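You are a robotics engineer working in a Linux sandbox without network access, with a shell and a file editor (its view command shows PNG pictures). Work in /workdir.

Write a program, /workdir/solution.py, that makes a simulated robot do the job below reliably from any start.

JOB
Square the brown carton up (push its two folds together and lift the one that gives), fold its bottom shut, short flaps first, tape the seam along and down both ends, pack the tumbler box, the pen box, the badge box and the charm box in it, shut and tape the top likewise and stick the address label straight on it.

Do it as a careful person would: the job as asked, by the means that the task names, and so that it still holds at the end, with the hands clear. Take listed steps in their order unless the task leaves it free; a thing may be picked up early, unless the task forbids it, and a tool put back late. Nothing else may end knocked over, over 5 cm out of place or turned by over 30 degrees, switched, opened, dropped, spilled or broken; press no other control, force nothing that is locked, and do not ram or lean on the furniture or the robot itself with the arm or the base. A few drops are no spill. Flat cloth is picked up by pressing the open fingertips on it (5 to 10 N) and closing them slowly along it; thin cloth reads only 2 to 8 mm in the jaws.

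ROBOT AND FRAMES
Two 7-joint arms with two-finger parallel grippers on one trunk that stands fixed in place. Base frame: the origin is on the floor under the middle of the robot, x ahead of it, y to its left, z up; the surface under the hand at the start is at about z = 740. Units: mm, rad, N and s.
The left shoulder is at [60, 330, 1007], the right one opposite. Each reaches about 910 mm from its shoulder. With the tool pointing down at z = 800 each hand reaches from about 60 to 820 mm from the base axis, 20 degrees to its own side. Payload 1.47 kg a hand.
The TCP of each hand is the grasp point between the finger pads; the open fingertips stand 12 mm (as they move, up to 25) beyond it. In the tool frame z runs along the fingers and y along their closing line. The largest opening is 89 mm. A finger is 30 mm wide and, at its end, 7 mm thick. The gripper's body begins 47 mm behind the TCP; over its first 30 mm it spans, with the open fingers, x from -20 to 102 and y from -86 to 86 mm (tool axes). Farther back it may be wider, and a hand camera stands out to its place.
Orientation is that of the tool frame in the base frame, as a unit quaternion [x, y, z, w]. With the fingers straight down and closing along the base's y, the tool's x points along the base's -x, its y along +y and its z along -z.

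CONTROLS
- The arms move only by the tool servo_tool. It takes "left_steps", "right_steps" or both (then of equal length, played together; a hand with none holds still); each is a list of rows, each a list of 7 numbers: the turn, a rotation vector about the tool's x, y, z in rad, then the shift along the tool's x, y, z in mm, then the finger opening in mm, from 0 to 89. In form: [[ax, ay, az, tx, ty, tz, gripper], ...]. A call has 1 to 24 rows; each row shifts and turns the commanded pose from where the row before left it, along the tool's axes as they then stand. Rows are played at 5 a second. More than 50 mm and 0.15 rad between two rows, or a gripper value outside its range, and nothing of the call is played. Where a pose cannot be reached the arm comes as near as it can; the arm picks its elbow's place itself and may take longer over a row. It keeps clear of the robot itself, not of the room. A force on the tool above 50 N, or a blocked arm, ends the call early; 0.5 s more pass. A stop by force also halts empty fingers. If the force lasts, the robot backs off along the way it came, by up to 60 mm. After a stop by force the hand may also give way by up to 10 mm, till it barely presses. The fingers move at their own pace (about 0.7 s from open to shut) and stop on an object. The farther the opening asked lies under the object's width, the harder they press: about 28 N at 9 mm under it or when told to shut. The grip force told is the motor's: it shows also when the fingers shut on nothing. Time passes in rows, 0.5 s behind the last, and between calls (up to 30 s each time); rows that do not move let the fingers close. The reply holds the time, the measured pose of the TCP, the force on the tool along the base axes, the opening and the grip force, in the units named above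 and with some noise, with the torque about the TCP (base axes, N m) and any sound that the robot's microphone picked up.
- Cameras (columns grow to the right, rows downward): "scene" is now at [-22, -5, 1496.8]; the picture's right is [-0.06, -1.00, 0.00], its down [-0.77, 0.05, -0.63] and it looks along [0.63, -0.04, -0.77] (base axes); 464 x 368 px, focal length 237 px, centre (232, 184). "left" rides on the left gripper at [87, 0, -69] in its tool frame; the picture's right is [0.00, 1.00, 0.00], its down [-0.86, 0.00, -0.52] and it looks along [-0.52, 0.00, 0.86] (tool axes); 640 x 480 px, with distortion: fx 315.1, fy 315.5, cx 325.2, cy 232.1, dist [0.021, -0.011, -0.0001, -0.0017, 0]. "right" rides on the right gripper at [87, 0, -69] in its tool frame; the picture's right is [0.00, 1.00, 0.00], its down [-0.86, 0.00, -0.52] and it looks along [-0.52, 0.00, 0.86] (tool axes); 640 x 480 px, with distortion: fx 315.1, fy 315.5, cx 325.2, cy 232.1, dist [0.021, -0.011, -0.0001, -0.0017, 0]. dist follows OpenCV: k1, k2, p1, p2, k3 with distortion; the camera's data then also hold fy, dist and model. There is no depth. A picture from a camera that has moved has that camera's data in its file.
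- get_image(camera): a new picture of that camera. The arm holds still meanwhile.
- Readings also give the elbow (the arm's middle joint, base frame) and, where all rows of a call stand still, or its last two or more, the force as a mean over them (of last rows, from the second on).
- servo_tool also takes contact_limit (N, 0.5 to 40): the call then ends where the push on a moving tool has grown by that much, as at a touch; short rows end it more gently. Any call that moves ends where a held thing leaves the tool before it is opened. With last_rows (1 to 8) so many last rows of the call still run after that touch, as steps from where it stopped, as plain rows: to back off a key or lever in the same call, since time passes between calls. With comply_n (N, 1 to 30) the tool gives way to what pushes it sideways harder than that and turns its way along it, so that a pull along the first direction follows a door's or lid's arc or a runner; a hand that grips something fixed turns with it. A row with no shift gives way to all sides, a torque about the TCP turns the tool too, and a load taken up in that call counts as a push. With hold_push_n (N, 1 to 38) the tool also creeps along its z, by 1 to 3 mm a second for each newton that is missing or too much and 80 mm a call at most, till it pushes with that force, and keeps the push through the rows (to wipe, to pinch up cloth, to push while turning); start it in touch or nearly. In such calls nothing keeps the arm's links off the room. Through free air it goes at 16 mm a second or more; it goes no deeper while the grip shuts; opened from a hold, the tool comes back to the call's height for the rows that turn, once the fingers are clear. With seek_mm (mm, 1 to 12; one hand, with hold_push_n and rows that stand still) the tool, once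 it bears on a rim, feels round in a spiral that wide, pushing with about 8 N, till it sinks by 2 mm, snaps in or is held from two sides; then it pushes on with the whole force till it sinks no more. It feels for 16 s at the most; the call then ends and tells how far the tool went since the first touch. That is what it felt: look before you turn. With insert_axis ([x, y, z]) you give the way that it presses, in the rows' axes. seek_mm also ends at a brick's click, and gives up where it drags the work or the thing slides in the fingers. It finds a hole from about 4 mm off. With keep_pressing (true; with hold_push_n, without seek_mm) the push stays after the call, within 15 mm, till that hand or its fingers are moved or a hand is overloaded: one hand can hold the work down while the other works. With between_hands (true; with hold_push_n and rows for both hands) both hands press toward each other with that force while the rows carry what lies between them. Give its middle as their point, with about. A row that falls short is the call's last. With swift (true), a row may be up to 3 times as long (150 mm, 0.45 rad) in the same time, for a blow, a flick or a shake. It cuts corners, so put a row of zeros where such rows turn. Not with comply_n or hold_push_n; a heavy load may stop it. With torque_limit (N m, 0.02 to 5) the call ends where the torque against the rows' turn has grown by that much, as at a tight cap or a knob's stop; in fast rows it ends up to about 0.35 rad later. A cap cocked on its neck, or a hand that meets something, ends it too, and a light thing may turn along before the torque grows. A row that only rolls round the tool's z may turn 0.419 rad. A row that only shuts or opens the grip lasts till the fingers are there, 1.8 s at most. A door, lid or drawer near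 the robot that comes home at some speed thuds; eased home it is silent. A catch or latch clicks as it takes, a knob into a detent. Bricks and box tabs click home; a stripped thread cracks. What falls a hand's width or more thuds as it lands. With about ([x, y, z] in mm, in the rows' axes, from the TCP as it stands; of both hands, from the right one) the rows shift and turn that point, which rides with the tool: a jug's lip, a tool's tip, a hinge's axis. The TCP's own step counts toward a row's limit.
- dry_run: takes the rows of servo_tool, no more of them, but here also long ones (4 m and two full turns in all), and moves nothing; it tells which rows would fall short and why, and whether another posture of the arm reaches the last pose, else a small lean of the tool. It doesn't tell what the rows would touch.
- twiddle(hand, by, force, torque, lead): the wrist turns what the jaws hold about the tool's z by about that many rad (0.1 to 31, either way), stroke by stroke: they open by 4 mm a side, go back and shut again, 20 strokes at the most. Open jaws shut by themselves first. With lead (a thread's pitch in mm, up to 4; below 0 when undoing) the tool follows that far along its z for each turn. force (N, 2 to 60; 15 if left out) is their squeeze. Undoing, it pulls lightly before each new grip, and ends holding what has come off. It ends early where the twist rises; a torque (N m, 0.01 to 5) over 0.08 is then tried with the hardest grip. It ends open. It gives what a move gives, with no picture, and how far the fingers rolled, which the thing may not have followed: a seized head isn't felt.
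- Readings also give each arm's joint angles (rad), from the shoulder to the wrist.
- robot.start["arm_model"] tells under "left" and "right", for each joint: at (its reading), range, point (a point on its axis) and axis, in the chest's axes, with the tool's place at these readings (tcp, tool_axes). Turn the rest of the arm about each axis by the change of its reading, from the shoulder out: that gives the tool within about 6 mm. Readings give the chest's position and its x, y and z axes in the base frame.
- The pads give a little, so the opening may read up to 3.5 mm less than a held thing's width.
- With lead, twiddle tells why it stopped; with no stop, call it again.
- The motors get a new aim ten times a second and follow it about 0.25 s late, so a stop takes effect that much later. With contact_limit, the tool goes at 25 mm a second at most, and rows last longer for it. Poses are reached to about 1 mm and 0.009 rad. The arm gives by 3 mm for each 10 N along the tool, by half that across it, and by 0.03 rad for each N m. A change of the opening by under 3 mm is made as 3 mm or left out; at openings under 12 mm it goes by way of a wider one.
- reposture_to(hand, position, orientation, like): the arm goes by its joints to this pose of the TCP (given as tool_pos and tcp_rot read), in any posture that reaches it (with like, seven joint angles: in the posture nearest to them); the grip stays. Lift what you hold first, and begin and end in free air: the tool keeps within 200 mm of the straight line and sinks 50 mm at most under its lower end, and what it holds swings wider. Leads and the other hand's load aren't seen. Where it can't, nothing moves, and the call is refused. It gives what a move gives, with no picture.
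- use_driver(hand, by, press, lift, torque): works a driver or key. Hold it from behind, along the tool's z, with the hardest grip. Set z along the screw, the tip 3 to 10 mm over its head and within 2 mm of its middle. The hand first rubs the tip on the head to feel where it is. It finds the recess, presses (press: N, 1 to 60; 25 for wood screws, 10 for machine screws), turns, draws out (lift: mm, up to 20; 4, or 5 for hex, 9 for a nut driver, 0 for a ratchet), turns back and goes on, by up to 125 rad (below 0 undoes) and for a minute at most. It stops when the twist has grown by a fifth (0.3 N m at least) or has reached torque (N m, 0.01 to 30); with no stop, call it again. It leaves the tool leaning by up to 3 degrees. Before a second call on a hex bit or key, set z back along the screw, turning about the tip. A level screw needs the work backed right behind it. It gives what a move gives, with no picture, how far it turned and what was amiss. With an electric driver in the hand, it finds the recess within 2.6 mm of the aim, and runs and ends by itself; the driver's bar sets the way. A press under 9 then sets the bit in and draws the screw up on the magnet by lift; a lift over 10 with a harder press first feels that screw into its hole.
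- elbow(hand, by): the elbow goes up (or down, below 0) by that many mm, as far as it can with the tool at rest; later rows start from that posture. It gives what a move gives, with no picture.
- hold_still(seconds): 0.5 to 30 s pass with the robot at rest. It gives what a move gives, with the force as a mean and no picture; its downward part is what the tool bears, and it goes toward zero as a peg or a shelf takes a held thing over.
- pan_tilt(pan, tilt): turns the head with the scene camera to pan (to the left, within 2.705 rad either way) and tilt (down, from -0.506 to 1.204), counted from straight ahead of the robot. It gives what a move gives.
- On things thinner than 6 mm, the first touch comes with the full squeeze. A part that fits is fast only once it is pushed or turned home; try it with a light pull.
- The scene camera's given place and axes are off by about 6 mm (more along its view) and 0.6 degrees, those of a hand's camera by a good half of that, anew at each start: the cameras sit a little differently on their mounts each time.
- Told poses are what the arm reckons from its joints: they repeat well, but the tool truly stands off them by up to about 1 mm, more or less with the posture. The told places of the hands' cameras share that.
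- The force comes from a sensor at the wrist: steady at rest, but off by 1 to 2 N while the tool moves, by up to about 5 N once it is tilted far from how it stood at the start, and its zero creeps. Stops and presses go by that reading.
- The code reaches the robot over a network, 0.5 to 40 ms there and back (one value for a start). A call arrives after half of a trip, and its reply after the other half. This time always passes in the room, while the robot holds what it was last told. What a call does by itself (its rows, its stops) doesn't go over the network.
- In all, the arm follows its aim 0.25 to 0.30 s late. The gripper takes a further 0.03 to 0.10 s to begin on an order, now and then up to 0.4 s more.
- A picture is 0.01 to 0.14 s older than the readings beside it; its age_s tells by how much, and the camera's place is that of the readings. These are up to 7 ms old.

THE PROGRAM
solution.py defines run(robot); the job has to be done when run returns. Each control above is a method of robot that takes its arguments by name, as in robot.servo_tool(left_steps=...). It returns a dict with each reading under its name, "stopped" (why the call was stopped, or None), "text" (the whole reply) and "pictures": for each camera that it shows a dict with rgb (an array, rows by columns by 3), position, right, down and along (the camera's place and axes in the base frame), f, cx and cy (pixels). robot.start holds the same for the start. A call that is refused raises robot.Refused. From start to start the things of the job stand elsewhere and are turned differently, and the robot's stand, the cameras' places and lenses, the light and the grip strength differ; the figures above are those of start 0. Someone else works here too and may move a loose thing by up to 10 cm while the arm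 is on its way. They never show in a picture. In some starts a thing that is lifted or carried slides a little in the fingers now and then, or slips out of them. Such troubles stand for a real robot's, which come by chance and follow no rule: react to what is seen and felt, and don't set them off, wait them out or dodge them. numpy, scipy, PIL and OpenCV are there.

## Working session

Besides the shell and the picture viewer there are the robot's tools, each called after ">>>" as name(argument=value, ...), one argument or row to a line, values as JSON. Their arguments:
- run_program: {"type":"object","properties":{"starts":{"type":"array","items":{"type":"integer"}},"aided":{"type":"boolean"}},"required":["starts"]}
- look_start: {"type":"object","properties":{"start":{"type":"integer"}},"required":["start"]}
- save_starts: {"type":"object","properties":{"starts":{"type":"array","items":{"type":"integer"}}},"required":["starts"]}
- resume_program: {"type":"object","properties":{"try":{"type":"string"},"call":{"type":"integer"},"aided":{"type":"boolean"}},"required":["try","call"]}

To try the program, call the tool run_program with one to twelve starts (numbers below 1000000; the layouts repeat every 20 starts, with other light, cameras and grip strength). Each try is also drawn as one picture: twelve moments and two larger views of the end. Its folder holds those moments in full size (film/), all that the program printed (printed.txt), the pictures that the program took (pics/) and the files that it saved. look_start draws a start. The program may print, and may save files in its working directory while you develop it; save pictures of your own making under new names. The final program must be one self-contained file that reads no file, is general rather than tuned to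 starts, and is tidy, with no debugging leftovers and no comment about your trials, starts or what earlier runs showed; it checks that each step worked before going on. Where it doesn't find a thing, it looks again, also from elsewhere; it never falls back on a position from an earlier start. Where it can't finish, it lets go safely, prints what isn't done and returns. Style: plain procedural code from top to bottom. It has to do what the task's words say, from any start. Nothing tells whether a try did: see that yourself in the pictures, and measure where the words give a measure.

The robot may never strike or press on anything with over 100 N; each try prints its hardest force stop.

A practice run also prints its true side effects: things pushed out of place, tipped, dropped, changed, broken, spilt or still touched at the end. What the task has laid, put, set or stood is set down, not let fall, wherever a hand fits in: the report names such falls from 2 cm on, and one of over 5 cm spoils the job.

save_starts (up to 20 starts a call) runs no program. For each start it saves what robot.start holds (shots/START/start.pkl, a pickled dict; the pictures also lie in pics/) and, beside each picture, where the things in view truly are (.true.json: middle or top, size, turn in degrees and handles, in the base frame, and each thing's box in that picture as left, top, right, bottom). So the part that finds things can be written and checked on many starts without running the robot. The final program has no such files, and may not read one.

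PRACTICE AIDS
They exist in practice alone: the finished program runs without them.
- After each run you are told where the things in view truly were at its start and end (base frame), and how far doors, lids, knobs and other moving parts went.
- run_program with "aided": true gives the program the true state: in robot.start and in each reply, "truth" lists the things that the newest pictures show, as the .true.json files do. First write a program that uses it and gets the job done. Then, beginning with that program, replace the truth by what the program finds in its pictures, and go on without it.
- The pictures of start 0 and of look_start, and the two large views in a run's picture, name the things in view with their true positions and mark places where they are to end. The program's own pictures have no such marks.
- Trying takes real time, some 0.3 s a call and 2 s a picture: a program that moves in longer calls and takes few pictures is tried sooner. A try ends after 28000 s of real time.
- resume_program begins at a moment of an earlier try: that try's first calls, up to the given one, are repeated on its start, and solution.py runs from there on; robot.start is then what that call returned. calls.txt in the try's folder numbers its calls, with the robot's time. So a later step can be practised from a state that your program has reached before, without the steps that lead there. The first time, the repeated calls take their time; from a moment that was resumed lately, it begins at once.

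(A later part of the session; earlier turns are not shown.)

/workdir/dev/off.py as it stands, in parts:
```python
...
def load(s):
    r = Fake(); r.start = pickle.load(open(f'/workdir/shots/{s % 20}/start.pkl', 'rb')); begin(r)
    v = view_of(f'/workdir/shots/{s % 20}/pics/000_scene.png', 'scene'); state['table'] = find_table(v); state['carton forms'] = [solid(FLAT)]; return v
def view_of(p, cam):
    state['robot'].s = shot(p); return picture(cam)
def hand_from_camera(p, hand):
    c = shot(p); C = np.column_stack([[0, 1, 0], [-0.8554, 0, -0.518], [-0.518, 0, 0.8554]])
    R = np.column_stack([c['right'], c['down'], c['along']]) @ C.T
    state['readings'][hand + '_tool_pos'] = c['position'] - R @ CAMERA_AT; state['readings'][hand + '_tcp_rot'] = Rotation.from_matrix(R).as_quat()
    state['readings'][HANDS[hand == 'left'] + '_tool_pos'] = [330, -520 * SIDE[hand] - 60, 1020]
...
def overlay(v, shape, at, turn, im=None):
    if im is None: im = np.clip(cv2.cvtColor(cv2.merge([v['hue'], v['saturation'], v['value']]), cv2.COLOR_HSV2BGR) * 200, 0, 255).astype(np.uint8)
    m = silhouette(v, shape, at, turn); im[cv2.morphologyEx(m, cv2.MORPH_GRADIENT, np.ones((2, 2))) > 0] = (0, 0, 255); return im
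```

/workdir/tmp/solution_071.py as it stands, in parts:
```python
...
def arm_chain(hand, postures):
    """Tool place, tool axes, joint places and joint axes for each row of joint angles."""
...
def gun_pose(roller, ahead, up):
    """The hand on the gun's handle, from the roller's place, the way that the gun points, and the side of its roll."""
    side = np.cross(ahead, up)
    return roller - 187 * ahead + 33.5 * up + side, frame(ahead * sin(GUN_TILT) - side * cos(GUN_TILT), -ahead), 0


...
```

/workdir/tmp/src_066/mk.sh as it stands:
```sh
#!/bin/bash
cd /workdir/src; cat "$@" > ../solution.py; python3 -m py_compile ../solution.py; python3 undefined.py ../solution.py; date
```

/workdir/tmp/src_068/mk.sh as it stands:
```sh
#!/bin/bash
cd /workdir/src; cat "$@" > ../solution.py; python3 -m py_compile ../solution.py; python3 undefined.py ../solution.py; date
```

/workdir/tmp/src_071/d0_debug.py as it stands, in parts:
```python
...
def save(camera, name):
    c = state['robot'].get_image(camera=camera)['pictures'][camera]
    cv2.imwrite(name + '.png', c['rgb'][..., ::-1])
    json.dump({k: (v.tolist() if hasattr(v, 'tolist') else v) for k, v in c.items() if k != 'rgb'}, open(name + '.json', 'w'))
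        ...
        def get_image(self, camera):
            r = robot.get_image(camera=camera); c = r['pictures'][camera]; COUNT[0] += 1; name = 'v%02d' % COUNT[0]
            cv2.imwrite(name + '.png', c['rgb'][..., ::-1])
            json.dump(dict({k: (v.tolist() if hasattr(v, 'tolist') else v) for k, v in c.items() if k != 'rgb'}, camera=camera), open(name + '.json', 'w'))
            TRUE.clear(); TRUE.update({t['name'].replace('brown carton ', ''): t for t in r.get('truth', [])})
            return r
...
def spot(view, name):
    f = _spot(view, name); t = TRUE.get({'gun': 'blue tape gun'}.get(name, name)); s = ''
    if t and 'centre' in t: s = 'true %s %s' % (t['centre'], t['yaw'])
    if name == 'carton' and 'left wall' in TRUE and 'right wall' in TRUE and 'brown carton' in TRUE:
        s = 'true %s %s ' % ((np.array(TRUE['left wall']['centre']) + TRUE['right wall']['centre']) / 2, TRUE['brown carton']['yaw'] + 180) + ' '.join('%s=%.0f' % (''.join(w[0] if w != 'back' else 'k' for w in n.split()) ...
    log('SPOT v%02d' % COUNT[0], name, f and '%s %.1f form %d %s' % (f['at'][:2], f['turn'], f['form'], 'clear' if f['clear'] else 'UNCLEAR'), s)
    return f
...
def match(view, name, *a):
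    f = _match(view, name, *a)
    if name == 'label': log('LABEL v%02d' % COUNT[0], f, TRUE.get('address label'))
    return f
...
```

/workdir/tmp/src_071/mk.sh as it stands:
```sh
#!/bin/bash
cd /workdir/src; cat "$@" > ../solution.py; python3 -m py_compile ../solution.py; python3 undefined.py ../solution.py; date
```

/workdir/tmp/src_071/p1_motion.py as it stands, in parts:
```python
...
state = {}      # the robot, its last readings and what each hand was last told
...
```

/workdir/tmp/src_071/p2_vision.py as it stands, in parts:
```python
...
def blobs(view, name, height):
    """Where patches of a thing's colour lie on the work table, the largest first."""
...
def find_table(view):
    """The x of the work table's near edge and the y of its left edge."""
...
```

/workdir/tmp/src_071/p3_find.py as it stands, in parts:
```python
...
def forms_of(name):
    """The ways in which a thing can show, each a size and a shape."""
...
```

```bash
cd /workdir; cp solution.py tmp/solution_071.py; sed -n '186,213p' runs/071_start1024/calls.txt | tr '\n' ';'; ls runs/071_start1024/pics | grep png | tail -22 | tr '\n' ' '
cat > solution.py <<'E'
import numpy as np
from PIL import Image
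def run(robot):
    s = robot.start
    print({k: np.round(s[k], 2).tolist() for k in s if k.startswith('right_') and 'steps' not in k}, s.get('stopped'), s['text'][-200:])
    ims = []
    for c in ('scene', 'right', 'left'):
        r = robot.get_image(camera=c); ims.append(Image.fromarray(r['pictures'][c]['rgb']).resize((480, 360)))
        print([(t['name'], t.get('centre'), t.get('yaw')) for t in r.get('truth', []) if 'gun' in t['name'] or t['name'] == 'brown carton'])
    o = Image.new('RGB', (1440, 360)); [o.paste(i, (480 * k, 0)) for k, i in enumerate(ims)]; o.save('trio.png')
E
cp solution.py tmp/peek.py
```

```text
186 403.0 s servo_tool;187 403.0 s dry_run;188 403.9 s elbow;189 408.5 s servo_tool;190 409.4 s servo_tool;191 410.2 s servo_tool;192 410.9 s servo_tool;193 411.7 s servo_tool;194 415.7 s servo_tool;195 415.8 s get_image;196 417.1 s get_image;197 419.8 s servo_tool;198 419.8 s get_image;199 422.0 s servo_tool;200 422.0 s get_image;201 425.5 s servo_tool;202 425.5 s get_image;203 428.3 s servo_tool;204 428.3 s get_image;205 431.4 s servo_tool;206 431.4 s get_image;207 433.6 s servo_tool;208 433.6 s get_image;209 434.4 s servo_tool;210 437.0 s servo_tool;211 438.6 s servo_tool;212 441.8 s servo_tool;110_right.png 113_right.png 154_right.png 168_right.png 172_right.png 201_right.png 202_scene.png 204_left.png 206_left.png 208_right.png 211_right.png 213_right.png 215_right.png 218_right.png 232_right.png 233_scene.png 235_left.png 237_left.png 239_right.png 241_right.png 243_right.png 245_right.png 
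```

>>> resume_program(
  try="071_start1024",
  call=149,
  aided=true,
)

```text
start 1024: the program ran to its end; ended at 335 s after 3 calls; force stops 0; side effects: oc carton back bottom is still touched; oc carton front bottom is still touched; oc gun is still touched; picture: runs/072_start1024/film.png
truly, at the start (base frame, mm): brown carton middle [556.0, -238.0, 742.0], turned -100.0 degrees; tumbler box middle [509.0, 186.0, 768.0], turned 118.0 degrees; brown carton inside top [512.0, -230.0, 828.0], turned -100.0 degrees; pen box middle [490.0, -43.0, 752.0], turned -174.0 degrees; badge box middle [646.0, 131.0, 755.0], turned -60.0 degrees; charm box middle [632.0, 43.0, 752.0], turned -25.0 degrees; address label middle [750.0, 25.0, 830.0], turned -90.0 degrees; brown carton left bottom flap middle [474.0, -187.0, 749.0], turned to 0.0 degrees (shut 90.0, open 0.0); brown carton front bottom flap middle [463.0, -221.0, 742.0], turned to 0.0 degrees (shut 90.0, open 0.0); label block middle [750.0, 25.0, 785.0], turned -90.0 degrees; brown carton left wall middle [562.0, -204.0, 749.0], turned to 2.0 degrees (shut 90.0, open 0.0); brown carton back bottom flap middle [433.0, -388.0, 752.0], turned to 0.0 degrees (shut 90.0, open 0.0)
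truly, at the end (base frame, mm): brown carton middle [429.0, -276.0, 876.0], turned -62.0 degrees; tumbler box middle [509.0, 186.0, 768.0], turned 118.0 degrees; brown carton inside top [506.0, -235.0, 921.0], turned -62.0 degrees; pen box middle [509.0, -1.0, 752.0], turned -30.0 degrees; badge box middle [646.0, 131.0, 755.0], turned -60.0 degrees; charm box middle [632.0, 43.0, 752.0], turned -25.0 degrees; address label middle [750.0, 25.0, 830.0], turned -90.0 degrees; brown carton left bottom flap middle [469.0, -166.0, 923.0], turned to 90.0 degrees (shut 90.0, open 0.0); blue tape gun middle [575.0, -356.0, 1147.0], turned 117.0 degrees; brown carton left wall middle [449.0, -128.0, 876.0], turned to 89.7 degrees (shut 90.0, open 0.0); brown carton front bottom flap middle [467.0, -256.0, 927.0], turned to 90.3 degrees (shut 90.0, open 0.0); brown carton back bottom flap middle [545.0, -215.0, 927.0], turned to 90.3 degrees (shut 90.0, open 0.0); brown carton back wall middle [583.0, -195.0, 876.0], turned to 90.3 degrees (shut 90.0, open 0.0); brown carton left top flap middle [449.0, -128.0, 787.0], turned to -0.0 degrees (shut 90.0, open 0.0); brown carton right bottom flap middle [543.0, -305.0, 923.0], turned to 90.0 degrees (shut 90.0, open 0.0); brown carton front top flap middle [430.0, -276.0, 783.0], turned to 0.5 degrees (shut 90.0, open 0.0)
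truly, parts that move: brown carton left bottom flap turns from 90 (shut) to 0 (open) degrees: 0 at the start, 0 to 105.1 on the way, 90 at the end; brown carton front bottom flap turns from 90 (shut) to 0 (open) degrees: 0 at the start, 0 to 90.3 on the way, 90.3 at the end; brown carton left wall turns from 90 (shut) to 0 (open) degrees: 2 at the start, 2 to 130.8 on the way, 89.7 at the end; brown carton back bottom flap turns from 90 (shut) to 0 (open) degrees: 0 at the start, 0 to 90.3 on the way, 90.3 at the end; brown carton back wall turns from 90 (shut) to 0 (open) degrees: 178 at the start, 49.2 to 178 on the way, 90.3 at the end; brown carton back top flap turns from 90 (shut) to 0 (open) degrees: 0 at the start, 0 to 1.7 on the way, 1.5 at the end; brown carton front top flap turns from 90 (shut) to 0 (open) degrees: 0 at the start, -0.4 to 1 on the way, 0.5 at the end; brown carton left top flap turns from 90 (shut) to 0 (open) degrees: 0 at the start, 0 to 0 on the way, -0 at the end
{'right_tool_pos': [583.6, -381.8, 1188.4], 'right_tcp_rot': [0.84, 0.03, 0.24, -0.49], 'right_contact_force': [-0.2, 0.1, -4.7], 'right_mean force': [-0.28, 0.12, -4.63], 'right_torque': [-0.1, -0.13, -0.04], 'right_width': 22.0, 'right_finger_force': 27.6, 'right_joint angles': [1.64, -1.43, -1.08, 1.74, -0.52, 1.19, 0.28], 'right_elbow': [127.1, -612.1, 1074.2]} None 52, 1.187, 0.283]
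right_elbow: [127.1, -612.1, 1074.2]
chest position: [-0.3, 0.3, 1007.0]
chest axes: [[1.0, 0.0, 0.0003], [0.0, 1.0, -0.0002], [-0.0003, 0.0002, 1.0]]
head pan, tilt: [-0.026, 0.857]
[('brown carton', [429.0, -276.0, 876.0], -62.0), ('blue tape gun', [575.0, -356.0, 1147.0], 117.0)]
[('brown carton', [429.0, -276.0, 876.0], -62.0), ('blue tape gun', [575.0, -356.0, 1147.0], 117.0)]
[('brown carton', [429.0, -276.0, 876.0], -62.0), ('blue tape gun', [575.0, -356.0, 1147.0], 117.0)]
```

View /workdir/runs/072_start1024/trio.png

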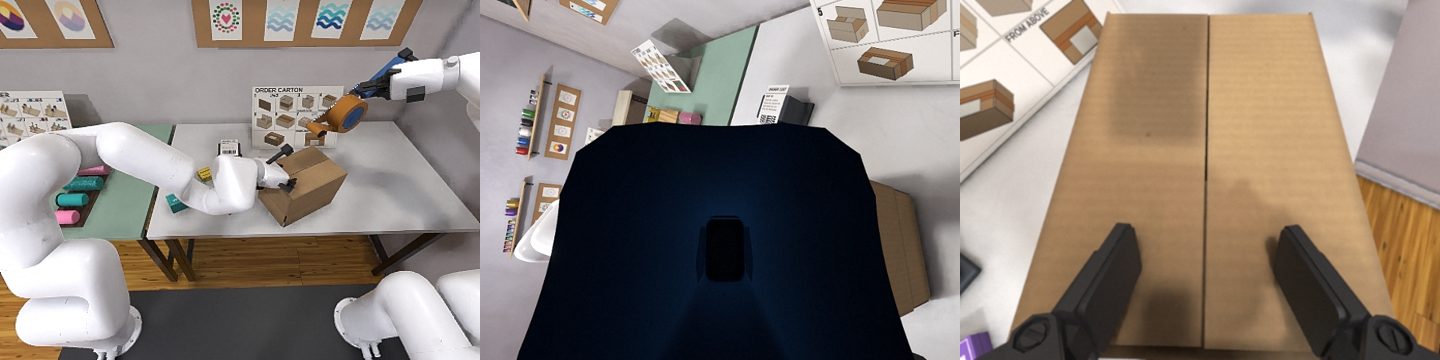

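```bash
cd /workdir; ls runs/071_start1024/film; grep -h -A1 "ELBOW right" runs/069_start23[0-4]/log.txt | head -4 | cut -c1-160; grep -h "wait<poise\|tare" runs/069_start230/log.txt | head; grep -n "def \|tare\|torque" src/d0_debug.py | head -40
```

```text
00_0s.png
01_21s.png
02_45s.png
03_72s.png
04_101s.png
05_143s.png
06_172s.png
07_218s.png
08_272s.png
09_341s.png
10_392s.png
11_442s.png
345 ELBOW right [  81.3 -496.9 1252.9] [ 125.1 -612.  1078. ] [1.64, -1.41, -1.09, 1.72, -0.5, 1.18, 0.26]
346 == run_tape 928.5
--
882 ELBOW right [  72.1 -605.9 1117. ] [  81.8 -617.2 1083.1] [1.47, -1.36, -1.28, 1.95, -0.37, 1.0, 0.07]
8:def log(*a):
10:def save(camera, name):
15:def caller():
21:def move(paths, *a, **k):
24:    log(caller(), *['%s %s F%s w%.1f' % (h[0], measured(h)[0].round().astype(int), force(h), reading(h, 'width')) + (' g%.0f' % reading(h, 'finger_force') if 'gun' not in things and h == 'right' else '') for h in paths], *(['| l %s F%s T%s' % (measured('left')[0], force('left'), (reading('left', 'torque') * 10))] if 'roller at' in state and 'left' not in paths else []), state['readings'].get('text', '').partition('heard')[2].strip().split('\n')[0][:40], ('STOP ' + r[:110]) if r else '')
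27:def change_posture(hand, path, tried):
30:def picture(camera):
33:        def get_image(self, camera):
42:def spot(view, name):
49:def traced(f):
50:    def wrapped(*a, **k):
59:def dump(name):
66:def restore(robot, data):
72:def match(view, name, *a):
77:def set_elbow(hand, height):
80:def swing_like(hand, pose, posture):
83:def snap(tag, *cameras):
88:def snapped(f, *cameras):
89:    def wrapped(*a, **k):
95:def can_follow(hand, path):
```

>>> resume_program(
  try="071_start1024",
  call=151,
  aided=true,
)

```text
start 1024: the program ran to its end; ended at 342 s after 3 calls; force stops 0; side effects: oc carton back bottom is still touched; oc carton front bottom is still touched; oc gun is still touched; picture: runs/073_start1024/film.png
truly, at the start (base frame, mm): brown carton middle [556.0, -238.0, 742.0], turned -100.0 degrees; tumbler box middle [509.0, 186.0, 768.0], turned 118.0 degrees; brown carton inside top [512.0, -230.0, 828.0], turned -100.0 degrees; pen box middle [490.0, -43.0, 752.0], turned -174.0 degrees; badge box middle [646.0, 131.0, 755.0], turned -60.0 degrees; charm box middle [632.0, 43.0, 752.0], turned -25.0 degrees; address label middle [750.0, 25.0, 830.0], turned -90.0 degrees; brown carton left bottom flap middle [474.0, -187.0, 749.0], turned to 0.0 degrees (shut 90.0, open 0.0); brown carton front bottom flap middle [463.0, -221.0, 742.0], turned to 0.0 degrees (shut 90.0, open 0.0); label block middle [750.0, 25.0, 785.0], turned -90.0 degrees; brown carton left wall middle [562.0, -204.0, 749.0], turned to 2.0 degrees (shut 90.0, open 0.0); brown carton back bottom flap middle [433.0, -388.0, 752.0], turned to 0.0 degrees (shut 90.0, open 0.0)
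truly, at the end (base frame, mm): brown carton middle [429.0, -276.0, 876.0], turned -62.0 degrees; tumbler box middle [509.0, 186.0, 768.0], turned 118.0 degrees; brown carton inside top [506.0, -235.0, 921.0], turned -62.0 degrees; pen box middle [509.0, -1.0, 752.0], turned -30.0 degrees; badge box middle [646.0, 131.0, 755.0], turned -60.0 degrees; charm box middle [632.0, 43.0, 752.0], turned -25.0 degrees; address label middle [750.0, 25.0, 830.0], turned -90.0 degrees; brown carton left bottom flap middle [469.0, -166.0, 923.0], turned to 90.0 degrees (shut 90.0, open 0.0); blue tape gun middle [654.0, -499.0, 931.0], turned 117.0 degrees; brown carton left wall middle [449.0, -128.0, 876.0], turned to 89.7 degrees (shut 90.0, open 0.0); brown carton front bottom flap middle [467.0, -256.0, 927.0], turned to 90.3 degrees (shut 90.0, open 0.0); brown carton back bottom flap middle [545.0, -215.0, 927.0], turned to 90.3 degrees (shut 90.0, open 0.0); brown carton back wall middle [583.0, -195.0, 876.0], turned to 90.3 degrees (shut 90.0, open 0.0); brown carton left top flap middle [449.0, -128.0, 787.0], turned to -0.0 degrees (shut 90.0, open 0.0); brown carton right bottom flap middle [543.0, -305.0, 923.0], turned to 90.0 degrees (shut 90.0, open 0.0); brown carton front top flap middle [430.0, -276.0, 783.0], turned to 0.5 degrees (shut 90.0, open 0.0)
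truly, parts that move: brown carton left bottom flap turns from 90 (shut) to 0 (open) degrees: 0 at the start, 0 to 90 on the way, 90 at the end; brown carton front bottom flap turns from 90 (shut) to 0 (open) degrees: 0 at the start, 0 to 90.3 on the way, 90.3 at the end; brown carton left wall turns from 90 (shut) to 0 (open) degrees: 2 at the start, 2 to 89.7 on the way, 89.7 at the end; brown carton back bottom flap turns from 90 (shut) to 0 (open) degrees: 0 at the start, 0 to 90.3 on the way, 90.3 at the end; brown carton back wall turns from 90 (shut) to 0 (open) degrees: 90.3 at the start, 90.3 to 90.3 on the way, 90.3 at the end; brown carton left top flap turns from 90 (shut) to 0 (open) degrees: -0 at the start, -0 to -0 on the way, -0 at the end; brown carton right bottom flap turns from 90 (shut) to 0 (open) degrees: 90 at the start, 90 to 90 on the way, 90 at the end; brown carton front top flap turns from 90 (shut) to 0 (open) degrees: 0.5 at the start, 0.5 to 0.5 on the way, 0.5 at the end
{'right_tool_pos': [662.2, -524.8, 972.4], 'right_tcp_rot': [0.84, 0.03, 0.24, -0.49], 'right_contact_force': [-0.2, -0.1, -4.4], 'right_torque': [-0.13, -0.11, -0.02], 'right_width': 22.0, 'right_finger_force': 27.5, 'right_joint angles': [1.78, -1.64, -1.35, 1.3, -0.62, 1.35, -0.18], 'right_elbow': [171.0, -605.8, 997.9]} None nts allow a turn about the tool's z of: [3.84, -2.967]
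chest position: [-0.3, 0.3, 1007.0]
chest axes: [[1.0, 0.0, 0.0003], [0.0, 1.0, -0.0002], [-0.0003, 0.0002, 1.0]]
head pan, tilt: [-0.026, 0.857]
[('brown carton', [429.0, -276.0, 876.0], -62.0), ('blue tape gun', [654.0, -499.0, 931.0], 117.0)]
[('brown carton', [429.0, -276.0, 876.0], -62.0), ('blue tape gun', [654.0, -499.0, 931.0], 117.0)]
[('brown carton', [429.0, -276.0, 876.0], -62.0), ('blue tape gun', [654.0, -499.0, 931.0], 117.0)]
```

>>> resume_program(
  try="071_start1024",
  call=161,
  aided=true,
)

```text
start 1024: the program ran to its end; ended at 364 s after 3 calls; force stops 0; side effects: oc carton back bottom is still touched; oc carton front bottom is still touched; oc gun is still touched; picture: runs/074_start1024/film.png
truly, at the start (base frame, mm): brown carton middle [556.0, -238.0, 742.0], turned -100.0 degrees; tumbler box middle [509.0, 186.0, 768.0], turned 118.0 degrees; brown carton inside top [512.0, -230.0, 828.0], turned -100.0 degrees; pen box middle [490.0, -43.0, 752.0], turned -174.0 degrees; badge box middle [646.0, 131.0, 755.0], turned -60.0 degrees; charm box middle [632.0, 43.0, 752.0], turned -25.0 degrees; address label middle [750.0, 25.0, 830.0], turned -90.0 degrees; brown carton left bottom flap middle [474.0, -187.0, 749.0], turned to 0.0 degrees (shut 90.0, open 0.0); brown carton front bottom flap middle [463.0, -221.0, 742.0], turned to 0.0 degrees (shut 90.0, open 0.0); label block middle [750.0, 25.0, 785.0], turned -90.0 degrees; brown carton left wall middle [562.0, -204.0, 749.0], turned to 2.0 degrees (shut 90.0, open 0.0); brown carton back bottom flap middle [433.0, -388.0, 752.0], turned to 0.0 degrees (shut 90.0, open 0.0)
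truly, at the end (base frame, mm): brown carton middle [428.0, -277.0, 876.0], turned -62.0 degrees; tumbler box middle [509.0, 186.0, 768.0], turned 118.0 degrees; brown carton inside top [505.0, -236.0, 921.0], turned -62.0 degrees; badge box middle [646.0, 131.0, 755.0], turned -60.0 degrees; charm box middle [632.0, 43.0, 752.0], turned -25.0 degrees; address label middle [750.0, 25.0, 830.0], turned -90.0 degrees; brown carton left bottom flap middle [468.0, -167.0, 923.0], turned to 90.0 degrees (shut 90.0, open 0.0); blue tape gun middle [382.0, -745.0, 774.0], turned -59.0 degrees; brown carton left wall middle [448.0, -129.0, 876.0], turned to 89.7 degrees (shut 90.0, open 0.0); brown carton front bottom flap middle [467.0, -256.0, 927.0], turned to 90.3 degrees (shut 90.0, open 0.0); brown carton back bottom flap middle [544.0, -216.0, 927.0], turned to 90.3 degrees (shut 90.0, open 0.0); brown carton back wall middle [582.0, -196.0, 876.0], turned to 90.3 degrees (shut 90.0, open 0.0); brown carton right bottom flap middle [542.0, -305.0, 923.0], turned to 90.0 degrees (shut 90.0, open 0.0); brown carton left top flap middle [448.0, -129.0, 786.0], turned to -0.0 degrees (shut 90.0, open 0.0); brown carton front top flap middle [429.0, -276.0, 783.0], turned to 1.2 degrees (shut 90.0, open 0.0); brown carton right top flap middle [562.0, -343.0, 787.0], turned to 1.2 degrees (shut 90.0, open 0.0)
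truly, parts that move: brown carton left bottom flap turns from 90 (shut) to 0 (open) degrees: 0 at the start, 0 to 90 on the way, 90 at the end; brown carton front bottom flap turns from 90 (shut) to 0 (open) degrees: 0 at the start, 0 to 90.3 on the way, 90.3 at the end; brown carton left wall turns from 90 (shut) to 0 (open) degrees: 2 at the start, 2 to 89.7 on the way, 89.7 at the end; brown carton back bottom flap turns from 90 (shut) to 0 (open) degrees: 0 at the start, 0 to 90.3 on the way, 90.3 at the end; brown carton back wall turns from 90 (shut) to 0 (open) degrees: 90.3 at the start, 90.3 to 90.3 on the way, 90.3 at the end; brown carton left top flap turns from 90 (shut) to 0 (open) degrees: -0 at the start, -0 to -0 on the way, -0 at the end; brown carton right bottom flap turns from 90 (shut) to 0 (open) degrees: 90 at the start, 90 to 90 on the way, 90 at the end; brown carton front top flap turns from 90 (shut) to 0 (open) degrees: 0.5 at the start, 0.5 to 1.2 on the way, 1.2 at the end
{'right_tool_pos': [338.4, -712.5, 779.4], 'right_tcp_rot': [0.47, 0.72, -0.17, 0.48], 'right_contact_force': [0.9, 0.4, 2.8], 'right_torque': [0.04, 0.04, -0.07], 'right_width': 55.5, 'right_finger_force': 0.1, 'right_joint angles': [0.52, 0.98, -1.16, 2.63, 3.04, 0.9, 1.27], 'right_elbow': [306.0, -244.8, 1151.9]} None ts allow a turn about the tool's z of: [2.618, -5.061]
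chest position: [-0.5, 0.4, 1006.9]
chest axes: [[1.0, 0.0, 0.0008], [0.0, 1.0, -0.0003], [-0.0008, 0.0003, 1.0]]
head pan, tilt: [-0.026, 0.857]
[('brown carton', [428.0, -277.0, 876.0], -62.0), ('blue tape gun', [382.0, -745.0, 774.0], -59.0)]
[('brown carton', [428.0, -277.0, 876.0], -62.0), ('blue tape gun', [382.0, -745.0, 774.0], -59.0)]
[('brown carton', [428.0, -277.0, 876.0], -62.0), ('blue tape gun', [382.0, -745.0, 774.0], -59.0)]
```

```bash
cd /workdir; cp tmp/solution_071.py solution.py; ls runs/071_start1024/pics | grep png | head -14 | tr '\n' ' '; sed -n 1,16p runs/071_start1024/calls.txt | tr '\n' ';'; cat dev/off.py; sed -n '60,150p' src/p2_vision.py
```

```text
000_left.png 000_right.png 000_scene.png 004_scene.png 007_right.png 009_right.png 012_left.png 014_left.png 019_left.png 043_left.png 047_right.png 071_right.png 074_left.png 107_right.png 1 3.8 s servo_tool;2 7.8 s servo_tool;3 7.8 s get_image;4 13.4 s servo_tool;5 13.4 s get_image;6 16.6 s servo_tool;7 16.6 s get_image;8 20.7 s servo_tool;9 20.8 s get_image;10 24.1 s servo_tool;11 24.2 s get_image;12 32.3 s servo_tool;13 34.5 s servo_tool;14 34.5 s dry_run;15 34.6 s get_image;16 36.5 s servo_tool;import json, glob, sys, time, pickle, os
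for f in sorted(glob.glob('/workdir/src/p[1-8]_*.py')): exec(open(f).read())
np.set_printoptions(precision=1, suppress=True, linewidth=200)
def shot(p):
    c = json.load(open(p[:-4] + '.json')); c['rgb'] = cv2.imread(p)[..., ::-1].copy(); return c
class Fake:
    def get_image(self, camera): return {'pictures': {camera: self.s}}
def load(s):
    r = Fake(); r.start = pickle.load(open(f'/workdir/shots/{s % 20}/start.pkl', 'rb')); begin(r)
    v = view_of(f'/workdir/shots/{s % 20}/pics/000_scene.png', 'scene'); state['table'] = find_table(v); state['carton forms'] = [solid(FLAT)]; return v
def view_of(p, cam):
    state['robot'].s = shot(p); return picture(cam)
def hand_from_camera(p, hand):
    c = shot(p); C = np.column_stack([[0, 1, 0], [-0.8554, 0, -0.518], [-0.518, 0, 0.8554]])
    R = np.column_stack([c['right'], c['down'], c['along']]) @ C.T
    state['readings'][hand + '_tool_pos'] = c['position'] - R @ CAMERA_AT; state['readings'][hand + '_tcp_rot'] = Rotation.from_matrix(R).as_quat()
    state['readings'][HANDS[hand == 'left'] + '_tool_pos'] = [330, -520 * SIDE[hand] - 60, 1020]
def truth(s):
    return {t['name']: t for f in glob.glob('/workdir/shots/%d/pics/*.true.json' % s) for t in json.load(open(f))['things']}
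def overlay(v, shape, at, turn, im=None):
    if im is None: im = np.clip(cv2.cvtColor(cv2.merge([v['hue'], v['saturation'], v['value']]), cv2.COLOR_HSV2BGR) * 200, 0, 255).astype(np.uint8)
    m = silhouette(v, shape, at, turn); im[cv2.morphologyEx(m, cv2.MORPH_GRADIENT, np.ones((2, 2))) > 0] = (0, 0, 255); return im
def evidence_of(view, name):
    """1 where a pixel has the thing's colour, -1 where it shows the background, 0 where it tells nothing."""
    lettering = np.ones((view['value'].shape[1] // 100 | 1,) * 2, np.uint8)
    if name == 'label block':
        dark = ((view['value'] < 0.48) & (view['saturation'] < 0.35)).astype(np.uint8)
        for hand in HANDS:
            skin = swept([measured(hand)])
            skin = skin[(skin - view['place']) @ view['matrix'][2] > 40]
            dark[silhouette(view, [(skin, 1)] if len(skin) else [], 0, 0) > 0] = 0
        return (dark + cv2.morphologyEx(dark, cv2.MORPH_OPEN, lettering)) / np.float32(2) - (view['value'] > 0.48)
    if name == 'label':
        member, background = plain(view), coloured(view, 'carton') | coloured(view, 'tape')
    else:
        member = cv2.morphologyEx(coloured(view, name).astype(np.uint8), cv2.MORPH_CLOSE, lettering) > 0
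        background = plain(view) | coloured(view, 'carton')
    return member.astype(np.float32) - (background & ~member)


def cuboid(size, middle=(0, 0), foot=0):
    return np.array([[middle[0] + i * size[0] / 2, middle[1] + j * size[1] / 2, foot + k * size[2]]
                     for i in (-1, 1) for j in (-1, 1) for k in (0, 1)])


def silhouette(view, shape, at, turn):
    """A shape is a list of convex parts, each (corners, shade); shade 0 hides what was drawn before."""
    canvas = np.zeros(view['value'].shape, np.uint8)
    axes = np.array([heading(turn), heading(turn + 90), Z])
    for corners, shade in shape:
        pixels = np.clip(project(view, at + corners @ axes), -3000, 3000)
        cv2.fillConvexPoly(canvas, cv2.convexHull((16 * pixels).round().astype(np.int32)), shade, shift=4)
    return canvas


def fit(view, evidence, shape, at, turn, first=16, last=0.5):
    """Slides and turns a shape till it covers the most evidence; gives that sum, the place and the heading."""
    lever = np.linalg.norm(np.vstack([corners for corners, _ in shape])[:, :2], axis=1).max()
    moves = [(i, j, k) for i in (0, -1, 1) for j in (0, -1, 1) for k in (0, -1, 1)]
    step = first
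    while True:
        tries = [(at + step * (i * heading(turn) + j * heading(turn + 90)), turn + np.degrees(k * step / lever))
                 for i, j, k in moves]
        masks = [silhouette(view, shape, *placing) for placing in tries]
        sums = [cv2.mean(evidence, mask)[0] * cv2.countNonZero(mask) for mask in masks]
        best = int(np.argmax(sums))
        at, turn = tries[best]
        if best == 0 and step <= last:
            return sums[0], at, turn
        step /= 1 if best else 2


def match(view, name, shapes, at, turns):
    """The best fit among shapes and headings near a place. Its 'seen' is the share of it that shows as it should."""
    evidence = evidence_of(view, name)
    soft = cv2.GaussianBlur(evidence, (0, 0), evidence.shape[1] / 450)
    rough = [(*fit(view, soft, shape, at, turn, last=4), index) for index, shape in enumerate(shapes) for turn in turns]
    tipped_odds = 0.88 if name in BOXES else 1
    _, at, turn, index = max(rough, key=lambda result: result[0] * (tipped_odds if result[3] else 1))
    total, at, turn = fit(view, soft, shapes[index], at, turn, first=4)
    inside = evidence[silhouette(view, shapes[index], at, turn) > 0]
    pixels = project(view, at + shapes[index][0][0] @ [heading(turn), heading(turn + 90), Z])
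    whole = ((pixels > -8) & (pixels < np.array(evidence.shape[::-1]) + 8)).all()
    return {'at': at, 'turn': turn, 'shape': index, 'sum': total, 'whole': whole, 'seen': inside.mean() if inside.size else 0}


def blobs(view, name, height):
    """Where patches of a thing's colour lie on the work table, the largest first."""
    patches = (evidence_of(view, name) > 0.5).astype(np.uint8)
    rows, columns = np.nonzero(patches)
    patches[rows, columns] = on_table(back_project(view, columns, rows, TABLE + height))
    _, _, stats, middles = cv2.connectedComponentsWithStats(patches)
    order = [i for i in 1 + np.argsort(-stats[1:, cv2.CC_STAT_AREA]) if stats[i, cv2.CC_STAT_AREA] >= 8]
    return [point(place, TABLE) for place in back_project(view, *middles[order].T, TABLE + height).T]


def on_table(place, margin=0):
    near, left = state['table']
    return (abs(place[0] - near - 340) < 340 - margin) & (abs(place[1] - left + 625) < 625 - margin)


def find_table(view):
    """The x of the work table's near edge and the y of its left edge."""
    xs, ys = np.arange(120, 800, 4.0), np.arange(-300, 700, 4.0)
    grid = np.stack([*np.meshgrid(xs, ys, indexing='ij'), np.full((len(xs), len(ys)), TABLE)], -1)
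    top = cv2.morphologyEx((sample(view, plain(view), grid) > 0.5).astype(np.uint8), cv2.MORPH_OPEN, np.ones((3, 3)))
    _, labels, stats, _ = cv2.connectedComponentsWithStats(top)
    top = labels == 1 + np.argmax(stats[1:, cv2.CC_STAT_AREA])
    near = np.percentile([xs[column.argmax()] for column in top[:, (ys > -150) & (ys < 280)].T if column.any()], 30)
    left = np.median([ys[::-1][row.argmax()] for row in top[(xs > near + 20) & (xs < near + 300), ::-1] if row.any()])
    return near, left
```

```bash
cd /workdir/dev; python3 - <<'E'
exec(open('off.py').read())
load(4); P = '/workdir/runs/071_start1024/pics/'; state['tints'] = {c: [] for c in state['tints']}
v = view_of(P + '004_scene.png', 'scene'); state['table'] = find_table(v); print(state['table'])
print(spot(v, 'gun')); print(blobs(v, 'gun', 30)[:4]); a = spot(v, 'gun')
ims = [cv2.resize(overlay(v, forms_of('gun')[0][1], a['at'], a['turn']), (605, 480))]
hand_from_camera(P + '007_right.png', 'right'); v = view_of(P + '007_right.png', 'right'); a = spot(v, 'gun'); print(a); print(blobs(v, 'gun', 30)[:4])
for pl in blobs(v, 'gun', 30)[:3]: print(match(v, 'gun', [forms_of('gun')[0][1]], pl, range(0, 360, 45)))
ims.append(overlay(v, forms_of('gun')[0][1], a['at'], a['turn']))
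cv2.imwrite('/workdir/tmp/g1024.png', np.hstack(ims))
E
```

```text
(np.float64(356.0), np.float64(328.0))
{'at': array([ 590.1, -643.2,  740. ]), 'turn': np.float64(11.430088574086975), 'size': array([310., 126.,  60.]), 'form': 0, 'clear': np.True_}
[array([ 503.9, -675.9,  740. ]), array([ 646.7, -649.7,  740. ])]
{'at': array([ 574.9, -644.7,  740. ]), 'turn': np.float64(10.490597320597823), 'size': array([310., 126.,  60.]), 'form': 0, 'clear': np.True_}
[array([ 608. , -625.3,  740. ]), array([ 489.3, -674.3,  740. ])]
{'at': array([ 574.9, -644.7,  740. ]), 'turn': np.float64(10.490597320597823), 'shape': 0, 'sum': 5364.040244003768, 'whole': np.True_, 'seen': np.float32(0.9455345)}
{'at': array([ 574.9, -644.7,  740. ]), 'turn': np.float64(10.681335453699601), 'shape': 0, 'sum': 5360.803293329673, 'whole': np.True_, 'seen': np.float32(0.9441057)}
```

View /workdir/tmp/g1024.png

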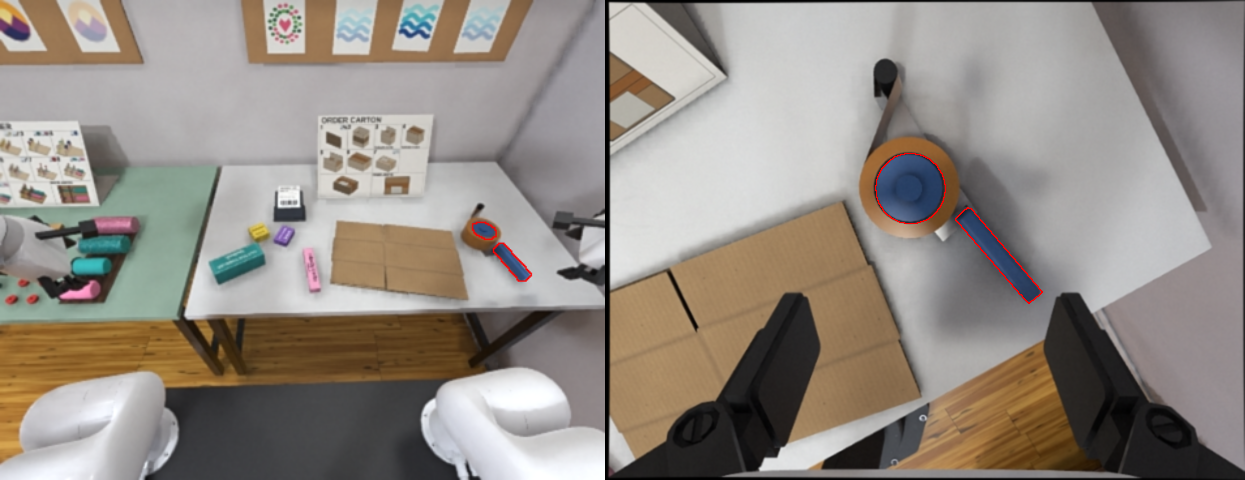

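```bash
cd /workdir/src; ./mk.sh p[1-8]_*.py d0_debug.py >/dev/null
```

```text
(no output)
```

>>> run_program(
  starts=[1024],
  aided=true,
)

```text
start 1024: the program ran to its end; ended at 1152 s after 589 calls; force stops 0; side effects: none; picture: runs/075_start1024/film.png
truly, at the start (base frame, mm): brown carton middle [556.0, -238.0, 742.0], turned -100.0 degrees; tumbler box middle [509.0, 186.0, 768.0], turned 118.0 degrees; brown carton inside top [512.0, -230.0, 828.0], turned -100.0 degrees; pen box middle [490.0, -43.0, 752.0], turned -174.0 degrees; badge box middle [646.0, 131.0, 755.0], turned -60.0 degrees; charm box middle [632.0, 43.0, 752.0], turned -25.0 degrees; address label middle [750.0, 25.0, 830.0], turned -90.0 degrees; brown carton left bottom flap middle [474.0, -187.0, 749.0], turned to 0.0 degrees (shut 90.0, open 0.0); brown carton front bottom flap middle [463.0, -221.0, 742.0], turned to 0.0 degrees (shut 90.0, open 0.0); label block middle [750.0, 25.0, 785.0], turned -90.0 degrees; brown carton left wall middle [562.0, -204.0, 749.0], turned to 2.0 degrees (shut 90.0, open 0.0); brown carton back bottom flap middle [433.0, -388.0, 752.0], turned to 0.0 degrees (shut 90.0, open 0.0)
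truly, at the end (base frame, mm): brown carton middle [573.0, -190.0, 792.0], turned -61.0 degrees; address label middle [532.0, -207.0, 845.0], turned -149.0 degrees; blue tape gun middle [576.0, -645.0, 769.0], turned 10.0 degrees; brown carton back wall middle [422.0, -275.0, 792.0], turned to 90.3 degrees (shut 90.0, open 0.0); brown carton back top flap middle [460.0, -254.0, 843.0], turned to 90.1 degrees (shut 90.0, open 0.0)
truly, parts that move: brown carton left bottom flap turns from 90 (shut) to 0 (open) degrees: 0 at the start, 0 to 104.7 on the way, 89.7 at the end; brown carton front bottom flap turns from 90 (shut) to 0 (open) degrees: 0 at the start, 0 to 90.3 on the way, 90 at the end; brown carton left wall turns from 90 (shut) to 0 (open) degrees: 2 at the start, 2 to 130.9 on the way, 89.7 at the end; brown carton back bottom flap turns from 90 (shut) to 0 (open) degrees: 0 at the start, 0 to 90.3 on the way, 90 at the end; brown carton back wall turns from 90 (shut) to 0 (open) degrees: 178 at the start, 49.1 to 178 on the way, 90.3 at the end; brown carton back top flap turns from 90 (shut) to 0 (open) degrees: 0 at the start, -0.1 to 90.3 on the way, 90.1 at the end; brown carton right top flap turns from 90 (shut) to 0 (open) degrees: -0 at the start, -0 to 105 on the way, 89.9 at the end; brown carton right wall turns from 90 (shut) to 0 (open) degrees: 2 at the start, 2 to 91.4 on the way, 89.7 at the end
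The carton is packed, taped and labelled.
```

```bash
cd /workdir; python3 -c "
from scipy.spatial.transform import Rotation as R; import numpy as np; np.set_printoptions(precision=2, suppress=True)
print(R.from_quat([0.47,0.72,-0.17,0.48]).as_matrix())"
grep -n -A16 "== lift_gun 928" runs/075_start1024/log.txt | cut -c1-150
cat > solution.py <<'E'
def run(robot):
    s = robot.start
    print(s.get('stopped'), [l for l in s['text'].split('\n') if not l.startswith(('left', 'chest', 'head'))])
E
python3 - <<'E'
import json, numpy as np
for n in ('168_right', '172_right', '201_right'):
    c = json.load(open('/workdir/runs/071_start1024/pics/%s.json' % n)); print(n, np.round(c['position']), np.round(c['along'], 2), c.get('clock', c.get('time')))
E
```

```text
[[-0.1   0.84  0.53]
 [ 0.51  0.5  -0.7 ]
 [-0.85  0.21 -0.48]]
249:443 == lift_gun 928.5
250-444 back_off<lift_gun r [346  43 957] F[ 0.1  0.9 -4.7] w22.0 g28  
251-446 back_off<lift_gun r [ 365    7 1107] F[-0.1  0.7 -4.6] w22.0 g27  
252-449 lift_gun<tape_seam r [ 583 -378 1189] F[-0.5  1.3 -4.5] w22.0 g28 : snap 
253-449 == lay_gun_down
254-454 SWING right [ 1.4 -1.1 -0.9  2.1 -1.4  1.  -0. ] [-0.7 -0.4  0.   2.5  0.9  0.6  1.8] True
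255-455 travel<lay_gun_down r [ 533 -671 1000] F[-0.3  0.4 -3.8] w22.0 g28  
256-457 lay_gun_down<tape_seam r [ 535 -670  834] F[-0.5  0.1 -3.7] w22.0 g27  
257-457 == lower right
258-459 lower<lay_gun_down r [ 535 -670  785] F[-0.2  0.5 -4.4] w22.0 g28  
259-462 RESUMED ['left'] stopped in row 8 (right hand): the force on the tool changed by as muc [-0.4  0.3  2.4]
260-463 lower<lay_gun_down l [ 528 -122  954] F[-0.3  0.  25.2] w30.5  
261-463 lower<lay_gun_down r [ 536 -670  779] F[-0.2  0.5 -1.6] w22.0 g28  STOP stopped in row 8 (right hand): the force on the tool changed by as muc
262-463    -> lower 6.7
263-464 set_jaws<release r [ 536 -670  778] F[-0.1  0.5 -0.3] w55.5 g0  
264-465 back_off<lay_gun_down r [ 522 -672  793] F[-0.1  0.3 -0.7] w55.5  
265-467 back_off<lay_gun_down r [ 525 -672  951] F[-0.2  0.6 -0.5] w55.5  
168_right [ 575. -645. 1130.] [-0.11  0.06 -0.99] None
172_right [ 412. -693.  903.] [ 0.94  0.17 -0.28] None
201_right [ 575. -645. 1131.] [-0.1   0.06 -0.99] None
```

>>> resume_program(
  try="071_start1024",
  call=156,
)

```text
start 1024: the program ran to its end; ended at 355 s after 0 calls; force stops 0; side effects: oc carton back bottom is still touched; oc carton front bottom is still touched; oc gun is still touched; picture: runs/076_start1024/film.png
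truly, at the start (base frame, mm): brown carton middle [556.0, -238.0, 742.0], turned -100.0 degrees; tumbler box middle [509.0, 186.0, 768.0], turned 118.0 degrees; brown carton inside top [512.0, -230.0, 828.0], turned -100.0 degrees; pen box middle [490.0, -43.0, 752.0], turned -174.0 degrees; badge box middle [646.0, 131.0, 755.0], turned -60.0 degrees; charm box middle [632.0, 43.0, 752.0], turned -25.0 degrees; address label middle [750.0, 25.0, 830.0], turned -90.0 degrees; brown carton left bottom flap middle [474.0, -187.0, 749.0], turned to 0.0 degrees (shut 90.0, open 0.0); brown carton front bottom flap middle [463.0, -221.0, 742.0], turned to 0.0 degrees (shut 90.0, open 0.0); label block middle [750.0, 25.0, 785.0], turned -90.0 degrees; brown carton left wall middle [562.0, -204.0, 749.0], turned to 2.0 degrees (shut 90.0, open 0.0); brown carton back bottom flap middle [433.0, -388.0, 752.0], turned to 0.0 degrees (shut 90.0, open 0.0)
truly, at the end (base frame, mm): brown carton middle [429.0, -277.0, 876.0], turned -62.0 degrees; tumbler box middle [509.0, 186.0, 768.0], turned 118.0 degrees; brown carton inside top [505.0, -236.0, 921.0], turned -62.0 degrees; pen box middle [509.0, -1.0, 752.0], turned -30.0 degrees; badge box middle [646.0, 131.0, 755.0], turned -60.0 degrees; charm box middle [632.0, 43.0, 752.0], turned -25.0 degrees; address label middle [750.0, 25.0, 830.0], turned -90.0 degrees; brown carton left bottom flap middle [468.0, -167.0, 923.0], turned to 90.0 degrees (shut 90.0, open 0.0); blue tape gun middle [499.0, -549.0, 1016.0], turned 0.0 degrees; brown carton left wall middle [448.0, -129.0, 876.0], turned to 89.7 degrees (shut 90.0, open 0.0); brown carton front bottom flap middle [467.0, -256.0, 927.0], turned to 90.3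 degrees (shut 90.0, open 0.0); brown carton back bottom flap middle [544.0, -216.0, 927.0], turned to 90.3 degrees (shut 90.0, open 0.0); brown carton back wall middle [582.0, -195.0, 876.0], turned to 90.3 degrees (shut 90.0, open 0.0); brown carton left top flap middle [448.0, -129.0, 786.0], turned to -0.0 degrees (shut 90.0, open 0.0); brown carton right bottom flap middle [542.0, -305.0, 923.0], turned to 90.0 degrees (shut 90.0, open 0.0); brown carton front top flap middle [429.0, -276.0, 783.0], turned to 1.1 degrees (shut 90.0, open 0.0)
truly, parts that move: brown carton left bottom flap turns from 90 (shut) to 0 (open) degrees: 0 at the start, 0 to 90 on the way, 90 at the end; brown carton front bottom flap turns from 90 (shut) to 0 (open) degrees: 0 at the start, 0 to 90.3 on the way, 90.3 at the end; brown carton left wall turns from 90 (shut) to 0 (open) degrees: 2 at the start, 2 to 89.7 on the way, 89.7 at the end; brown carton back bottom flap turns from 90 (shut) to 0 (open) degrees: 0 at the start, 0 to 90.3 on the way, 90.3 at the end; brown carton back wall turns from 90 (shut) to 0 (open) degrees: 90.3 at the start, 90.3 to 90.3 on the way, 90.3 at the end; brown carton left top flap turns from 90 (shut) to 0 (open) degrees: -0 at the start, -0 to -0 on the way, -0 at the end; brown carton right bottom flap turns from 90 (shut) to 0 (open) degrees: 90 at the start, 90 to 90 on the way, 90 at the end; brown carton front top flap turns from 90 (shut) to 0 (open) degrees: 0.5 at the start, 0.5 to 1.1 on the way, 1.1 at the end
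None ['clock: 354.8', 'right_tool_pos: [452.9, -566.6, 1021.4]', 'right_tcp_rot: [-0.002, 0.931, -0.002, 0.365]', 'right_contact_force: [0.1, 0.5, -3.7]', 'right_torque: [-0.18, 0.3, -0.06]', 'right_width: 22.0', 'right_finger_force: 27.5', 'right_joint angles: [-0.695, -0.405, 0.031, 2.513, 0.88, 0.586, 1.834]', 'right_elbow: [9.0, -285.8, 1296.9]']
```

```bash
cd /workdir; cp tmp/solution_071.py solution.py; grep -l "gun was not found" runs/0[5-7]*/printed.txt; echo; grep -h "STOP.*held thing left" runs/05[4-9]*/log.txt runs/06*/log.txt | grep " r \[" | grep "gun\|tape\|roll\|touch" | awk '{print $2}' | sort | uniq -c | sort -rn | head; cd dev; python3 - <<'E'
exec(open('off.py').read())
load(4)
def show(a, b):
    q = np.linspace(np.array(a), np.array(b), 9); P, A, _, _ = arm_chain('right', q)
    rest = gun_pose(np.zeros(3), X, Y); mid = rest[1].T @ (np.array([-141.5, 50.5, 0]) - rest[0]); ah = rest[1].T @ X
    for p, ax in zip(P, A): print('tcp', p.round(), 'gun', (p + ax @ mid).round(), 'ahead', (ax @ ah).round(1), 'fingers', ax[:, 2].round(1))
show([1.4, -1.1, -0.9, 2.1, -1.4, 1.0, 0.0], [-0.695, -0.405, 0.031, 2.513, 0.88, 0.586, 1.834]); print()
show([-0.6, -0.4, 0, 2.5, 0.9, 0.6, 1.8], [1.6, -0.9, -1.6, 1.3, 0.2, 1.4, -0.3])
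print([int(load(s) is None) or tuple(int(x) for x in state['table']) for s in range(20)])
E
```

```text
runs/050_start113/printed.txt
runs/053_start109/printed.txt
runs/054_start115/printed.txt
runs/055_start104/printed.txt
runs/056_start100/printed.txt
runs/056_start104/printed.txt
runs/056_start114/printed.txt
runs/056_start116/printed.txt
runs/071_start1024/printed.txt

      9 poise_gun<tape_seam
      4 lift_gun<tape_seam
      3 travel<lay_gun_down
      3 lay_gun_down<tape_seam
      2 travel<flip_gun
      1 travel<turn_gun_round
      1 flip_gun<turn_gun_round
      1 flip_gun<force_flip
tcp [ 587. -381. 1222.] gun [ 607. -415. 1193.] ahead [ 0.3 -0.5 -0.8] fingers [ 0.8  0.  -0.5]
tcp [ 540. -396. 1233.] gun [ 551. -422. 1194.] ahead [ 0.2 -0.2 -1. ] fingers [ 0.8  0.  -0.6]
tcp [ 506. -399. 1230.] gun [ 509. -414. 1184.] ahead [ 0.1  0.  -1. ] fingers [ 0.8  0.  -0.6]
tcp [ 487. -399. 1214.] gun [ 485. -399. 1166.] ahead [ 0.   0.3 -0.9] fingers [ 0.7  0.  -0.7]
tcp [ 481. -406. 1188.] gun [ 477. -390. 1143.] ahead [ 0.1  0.6 -0.8] fingers [ 0.7  0.  -0.7]
tcp [ 482. -426. 1154.] gun [ 485. -394. 1117.] ahead [ 0.3  0.8 -0.6] fingers [ 0.6  0.1 -0.8]
tcp [ 483. -461. 1115.] gun [ 499. -422. 1090.] ahead [ 0.6  0.7 -0.3] fingers [ 0.6  0.1 -0.8]
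tcp [ 476. -510. 1070.] gun [ 508. -475. 1058.] ahead [ 0.9  0.5 -0.1] fingers [ 0.7  0.1 -0.8]
tcp [ 453. -567. 1021.] gun [ 499. -550. 1020.] ahead [ 1.  0. -0.] fingers [ 0.7 -0.  -0.7]

tcp [ 472. -539. 1026.] gun [ 516. -518. 1026.] ahead [1.  0.1 0. ] fingers [ 0.7  0.1 -0.7]
tcp [ 503. -502. 1122.] gun [ 536. -467. 1122.] ahead [0.9 0.5 0.1] fingers [ 0.8  0.2 -0.6]
tcp [ 510. -473. 1209.] gun [ 530. -429. 1205.] ahead [0.7 0.7 0.1] fingers [ 0.8  0.3 -0.5]
tcp [ 502. -461. 1277.] gun [ 512. -414. 1266.] ahead [0.4 0.9 0.1] fingers [ 0.8  0.4 -0.4]
tcp [ 495. -467. 1319.] gun [ 496. -422. 1301.] ahead [ 0.2  1.  -0.1] fingers [ 0.8  0.5 -0.4]
tcp [ 499. -486. 1333.] gun [ 495. -445. 1307.] ahead [-0.   1.  -0.2] fingers [ 0.7  0.6 -0.3]
tcp [ 520. -508. 1315.] gun [ 514. -471. 1284.] ahead [-0.1  0.9 -0.3] fingers [ 0.6  0.7 -0.3]
tcp [ 557. -518. 1269.] gun [ 549. -488. 1232.] ahead [-0.3  0.8 -0.5] fingers [ 0.5  0.8 -0.3]
tcp [ 601. -510. 1201.] gun [ 591. -486. 1159.] ahead [-0.4  0.7 -0.6] fingers [ 0.4  0.8 -0.4]
[(244, 372), (344, 380), (200, 424), (352, 328), (336, 316), (200, 460), (392, 472), (364, 372), (292, 484), (244, 312), (288, 440), (200, 384), (256, 332), (240, 320), (404, 388), (232, 440), (344, 328), (276, 328), (400, 448), (388, 376)]
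```

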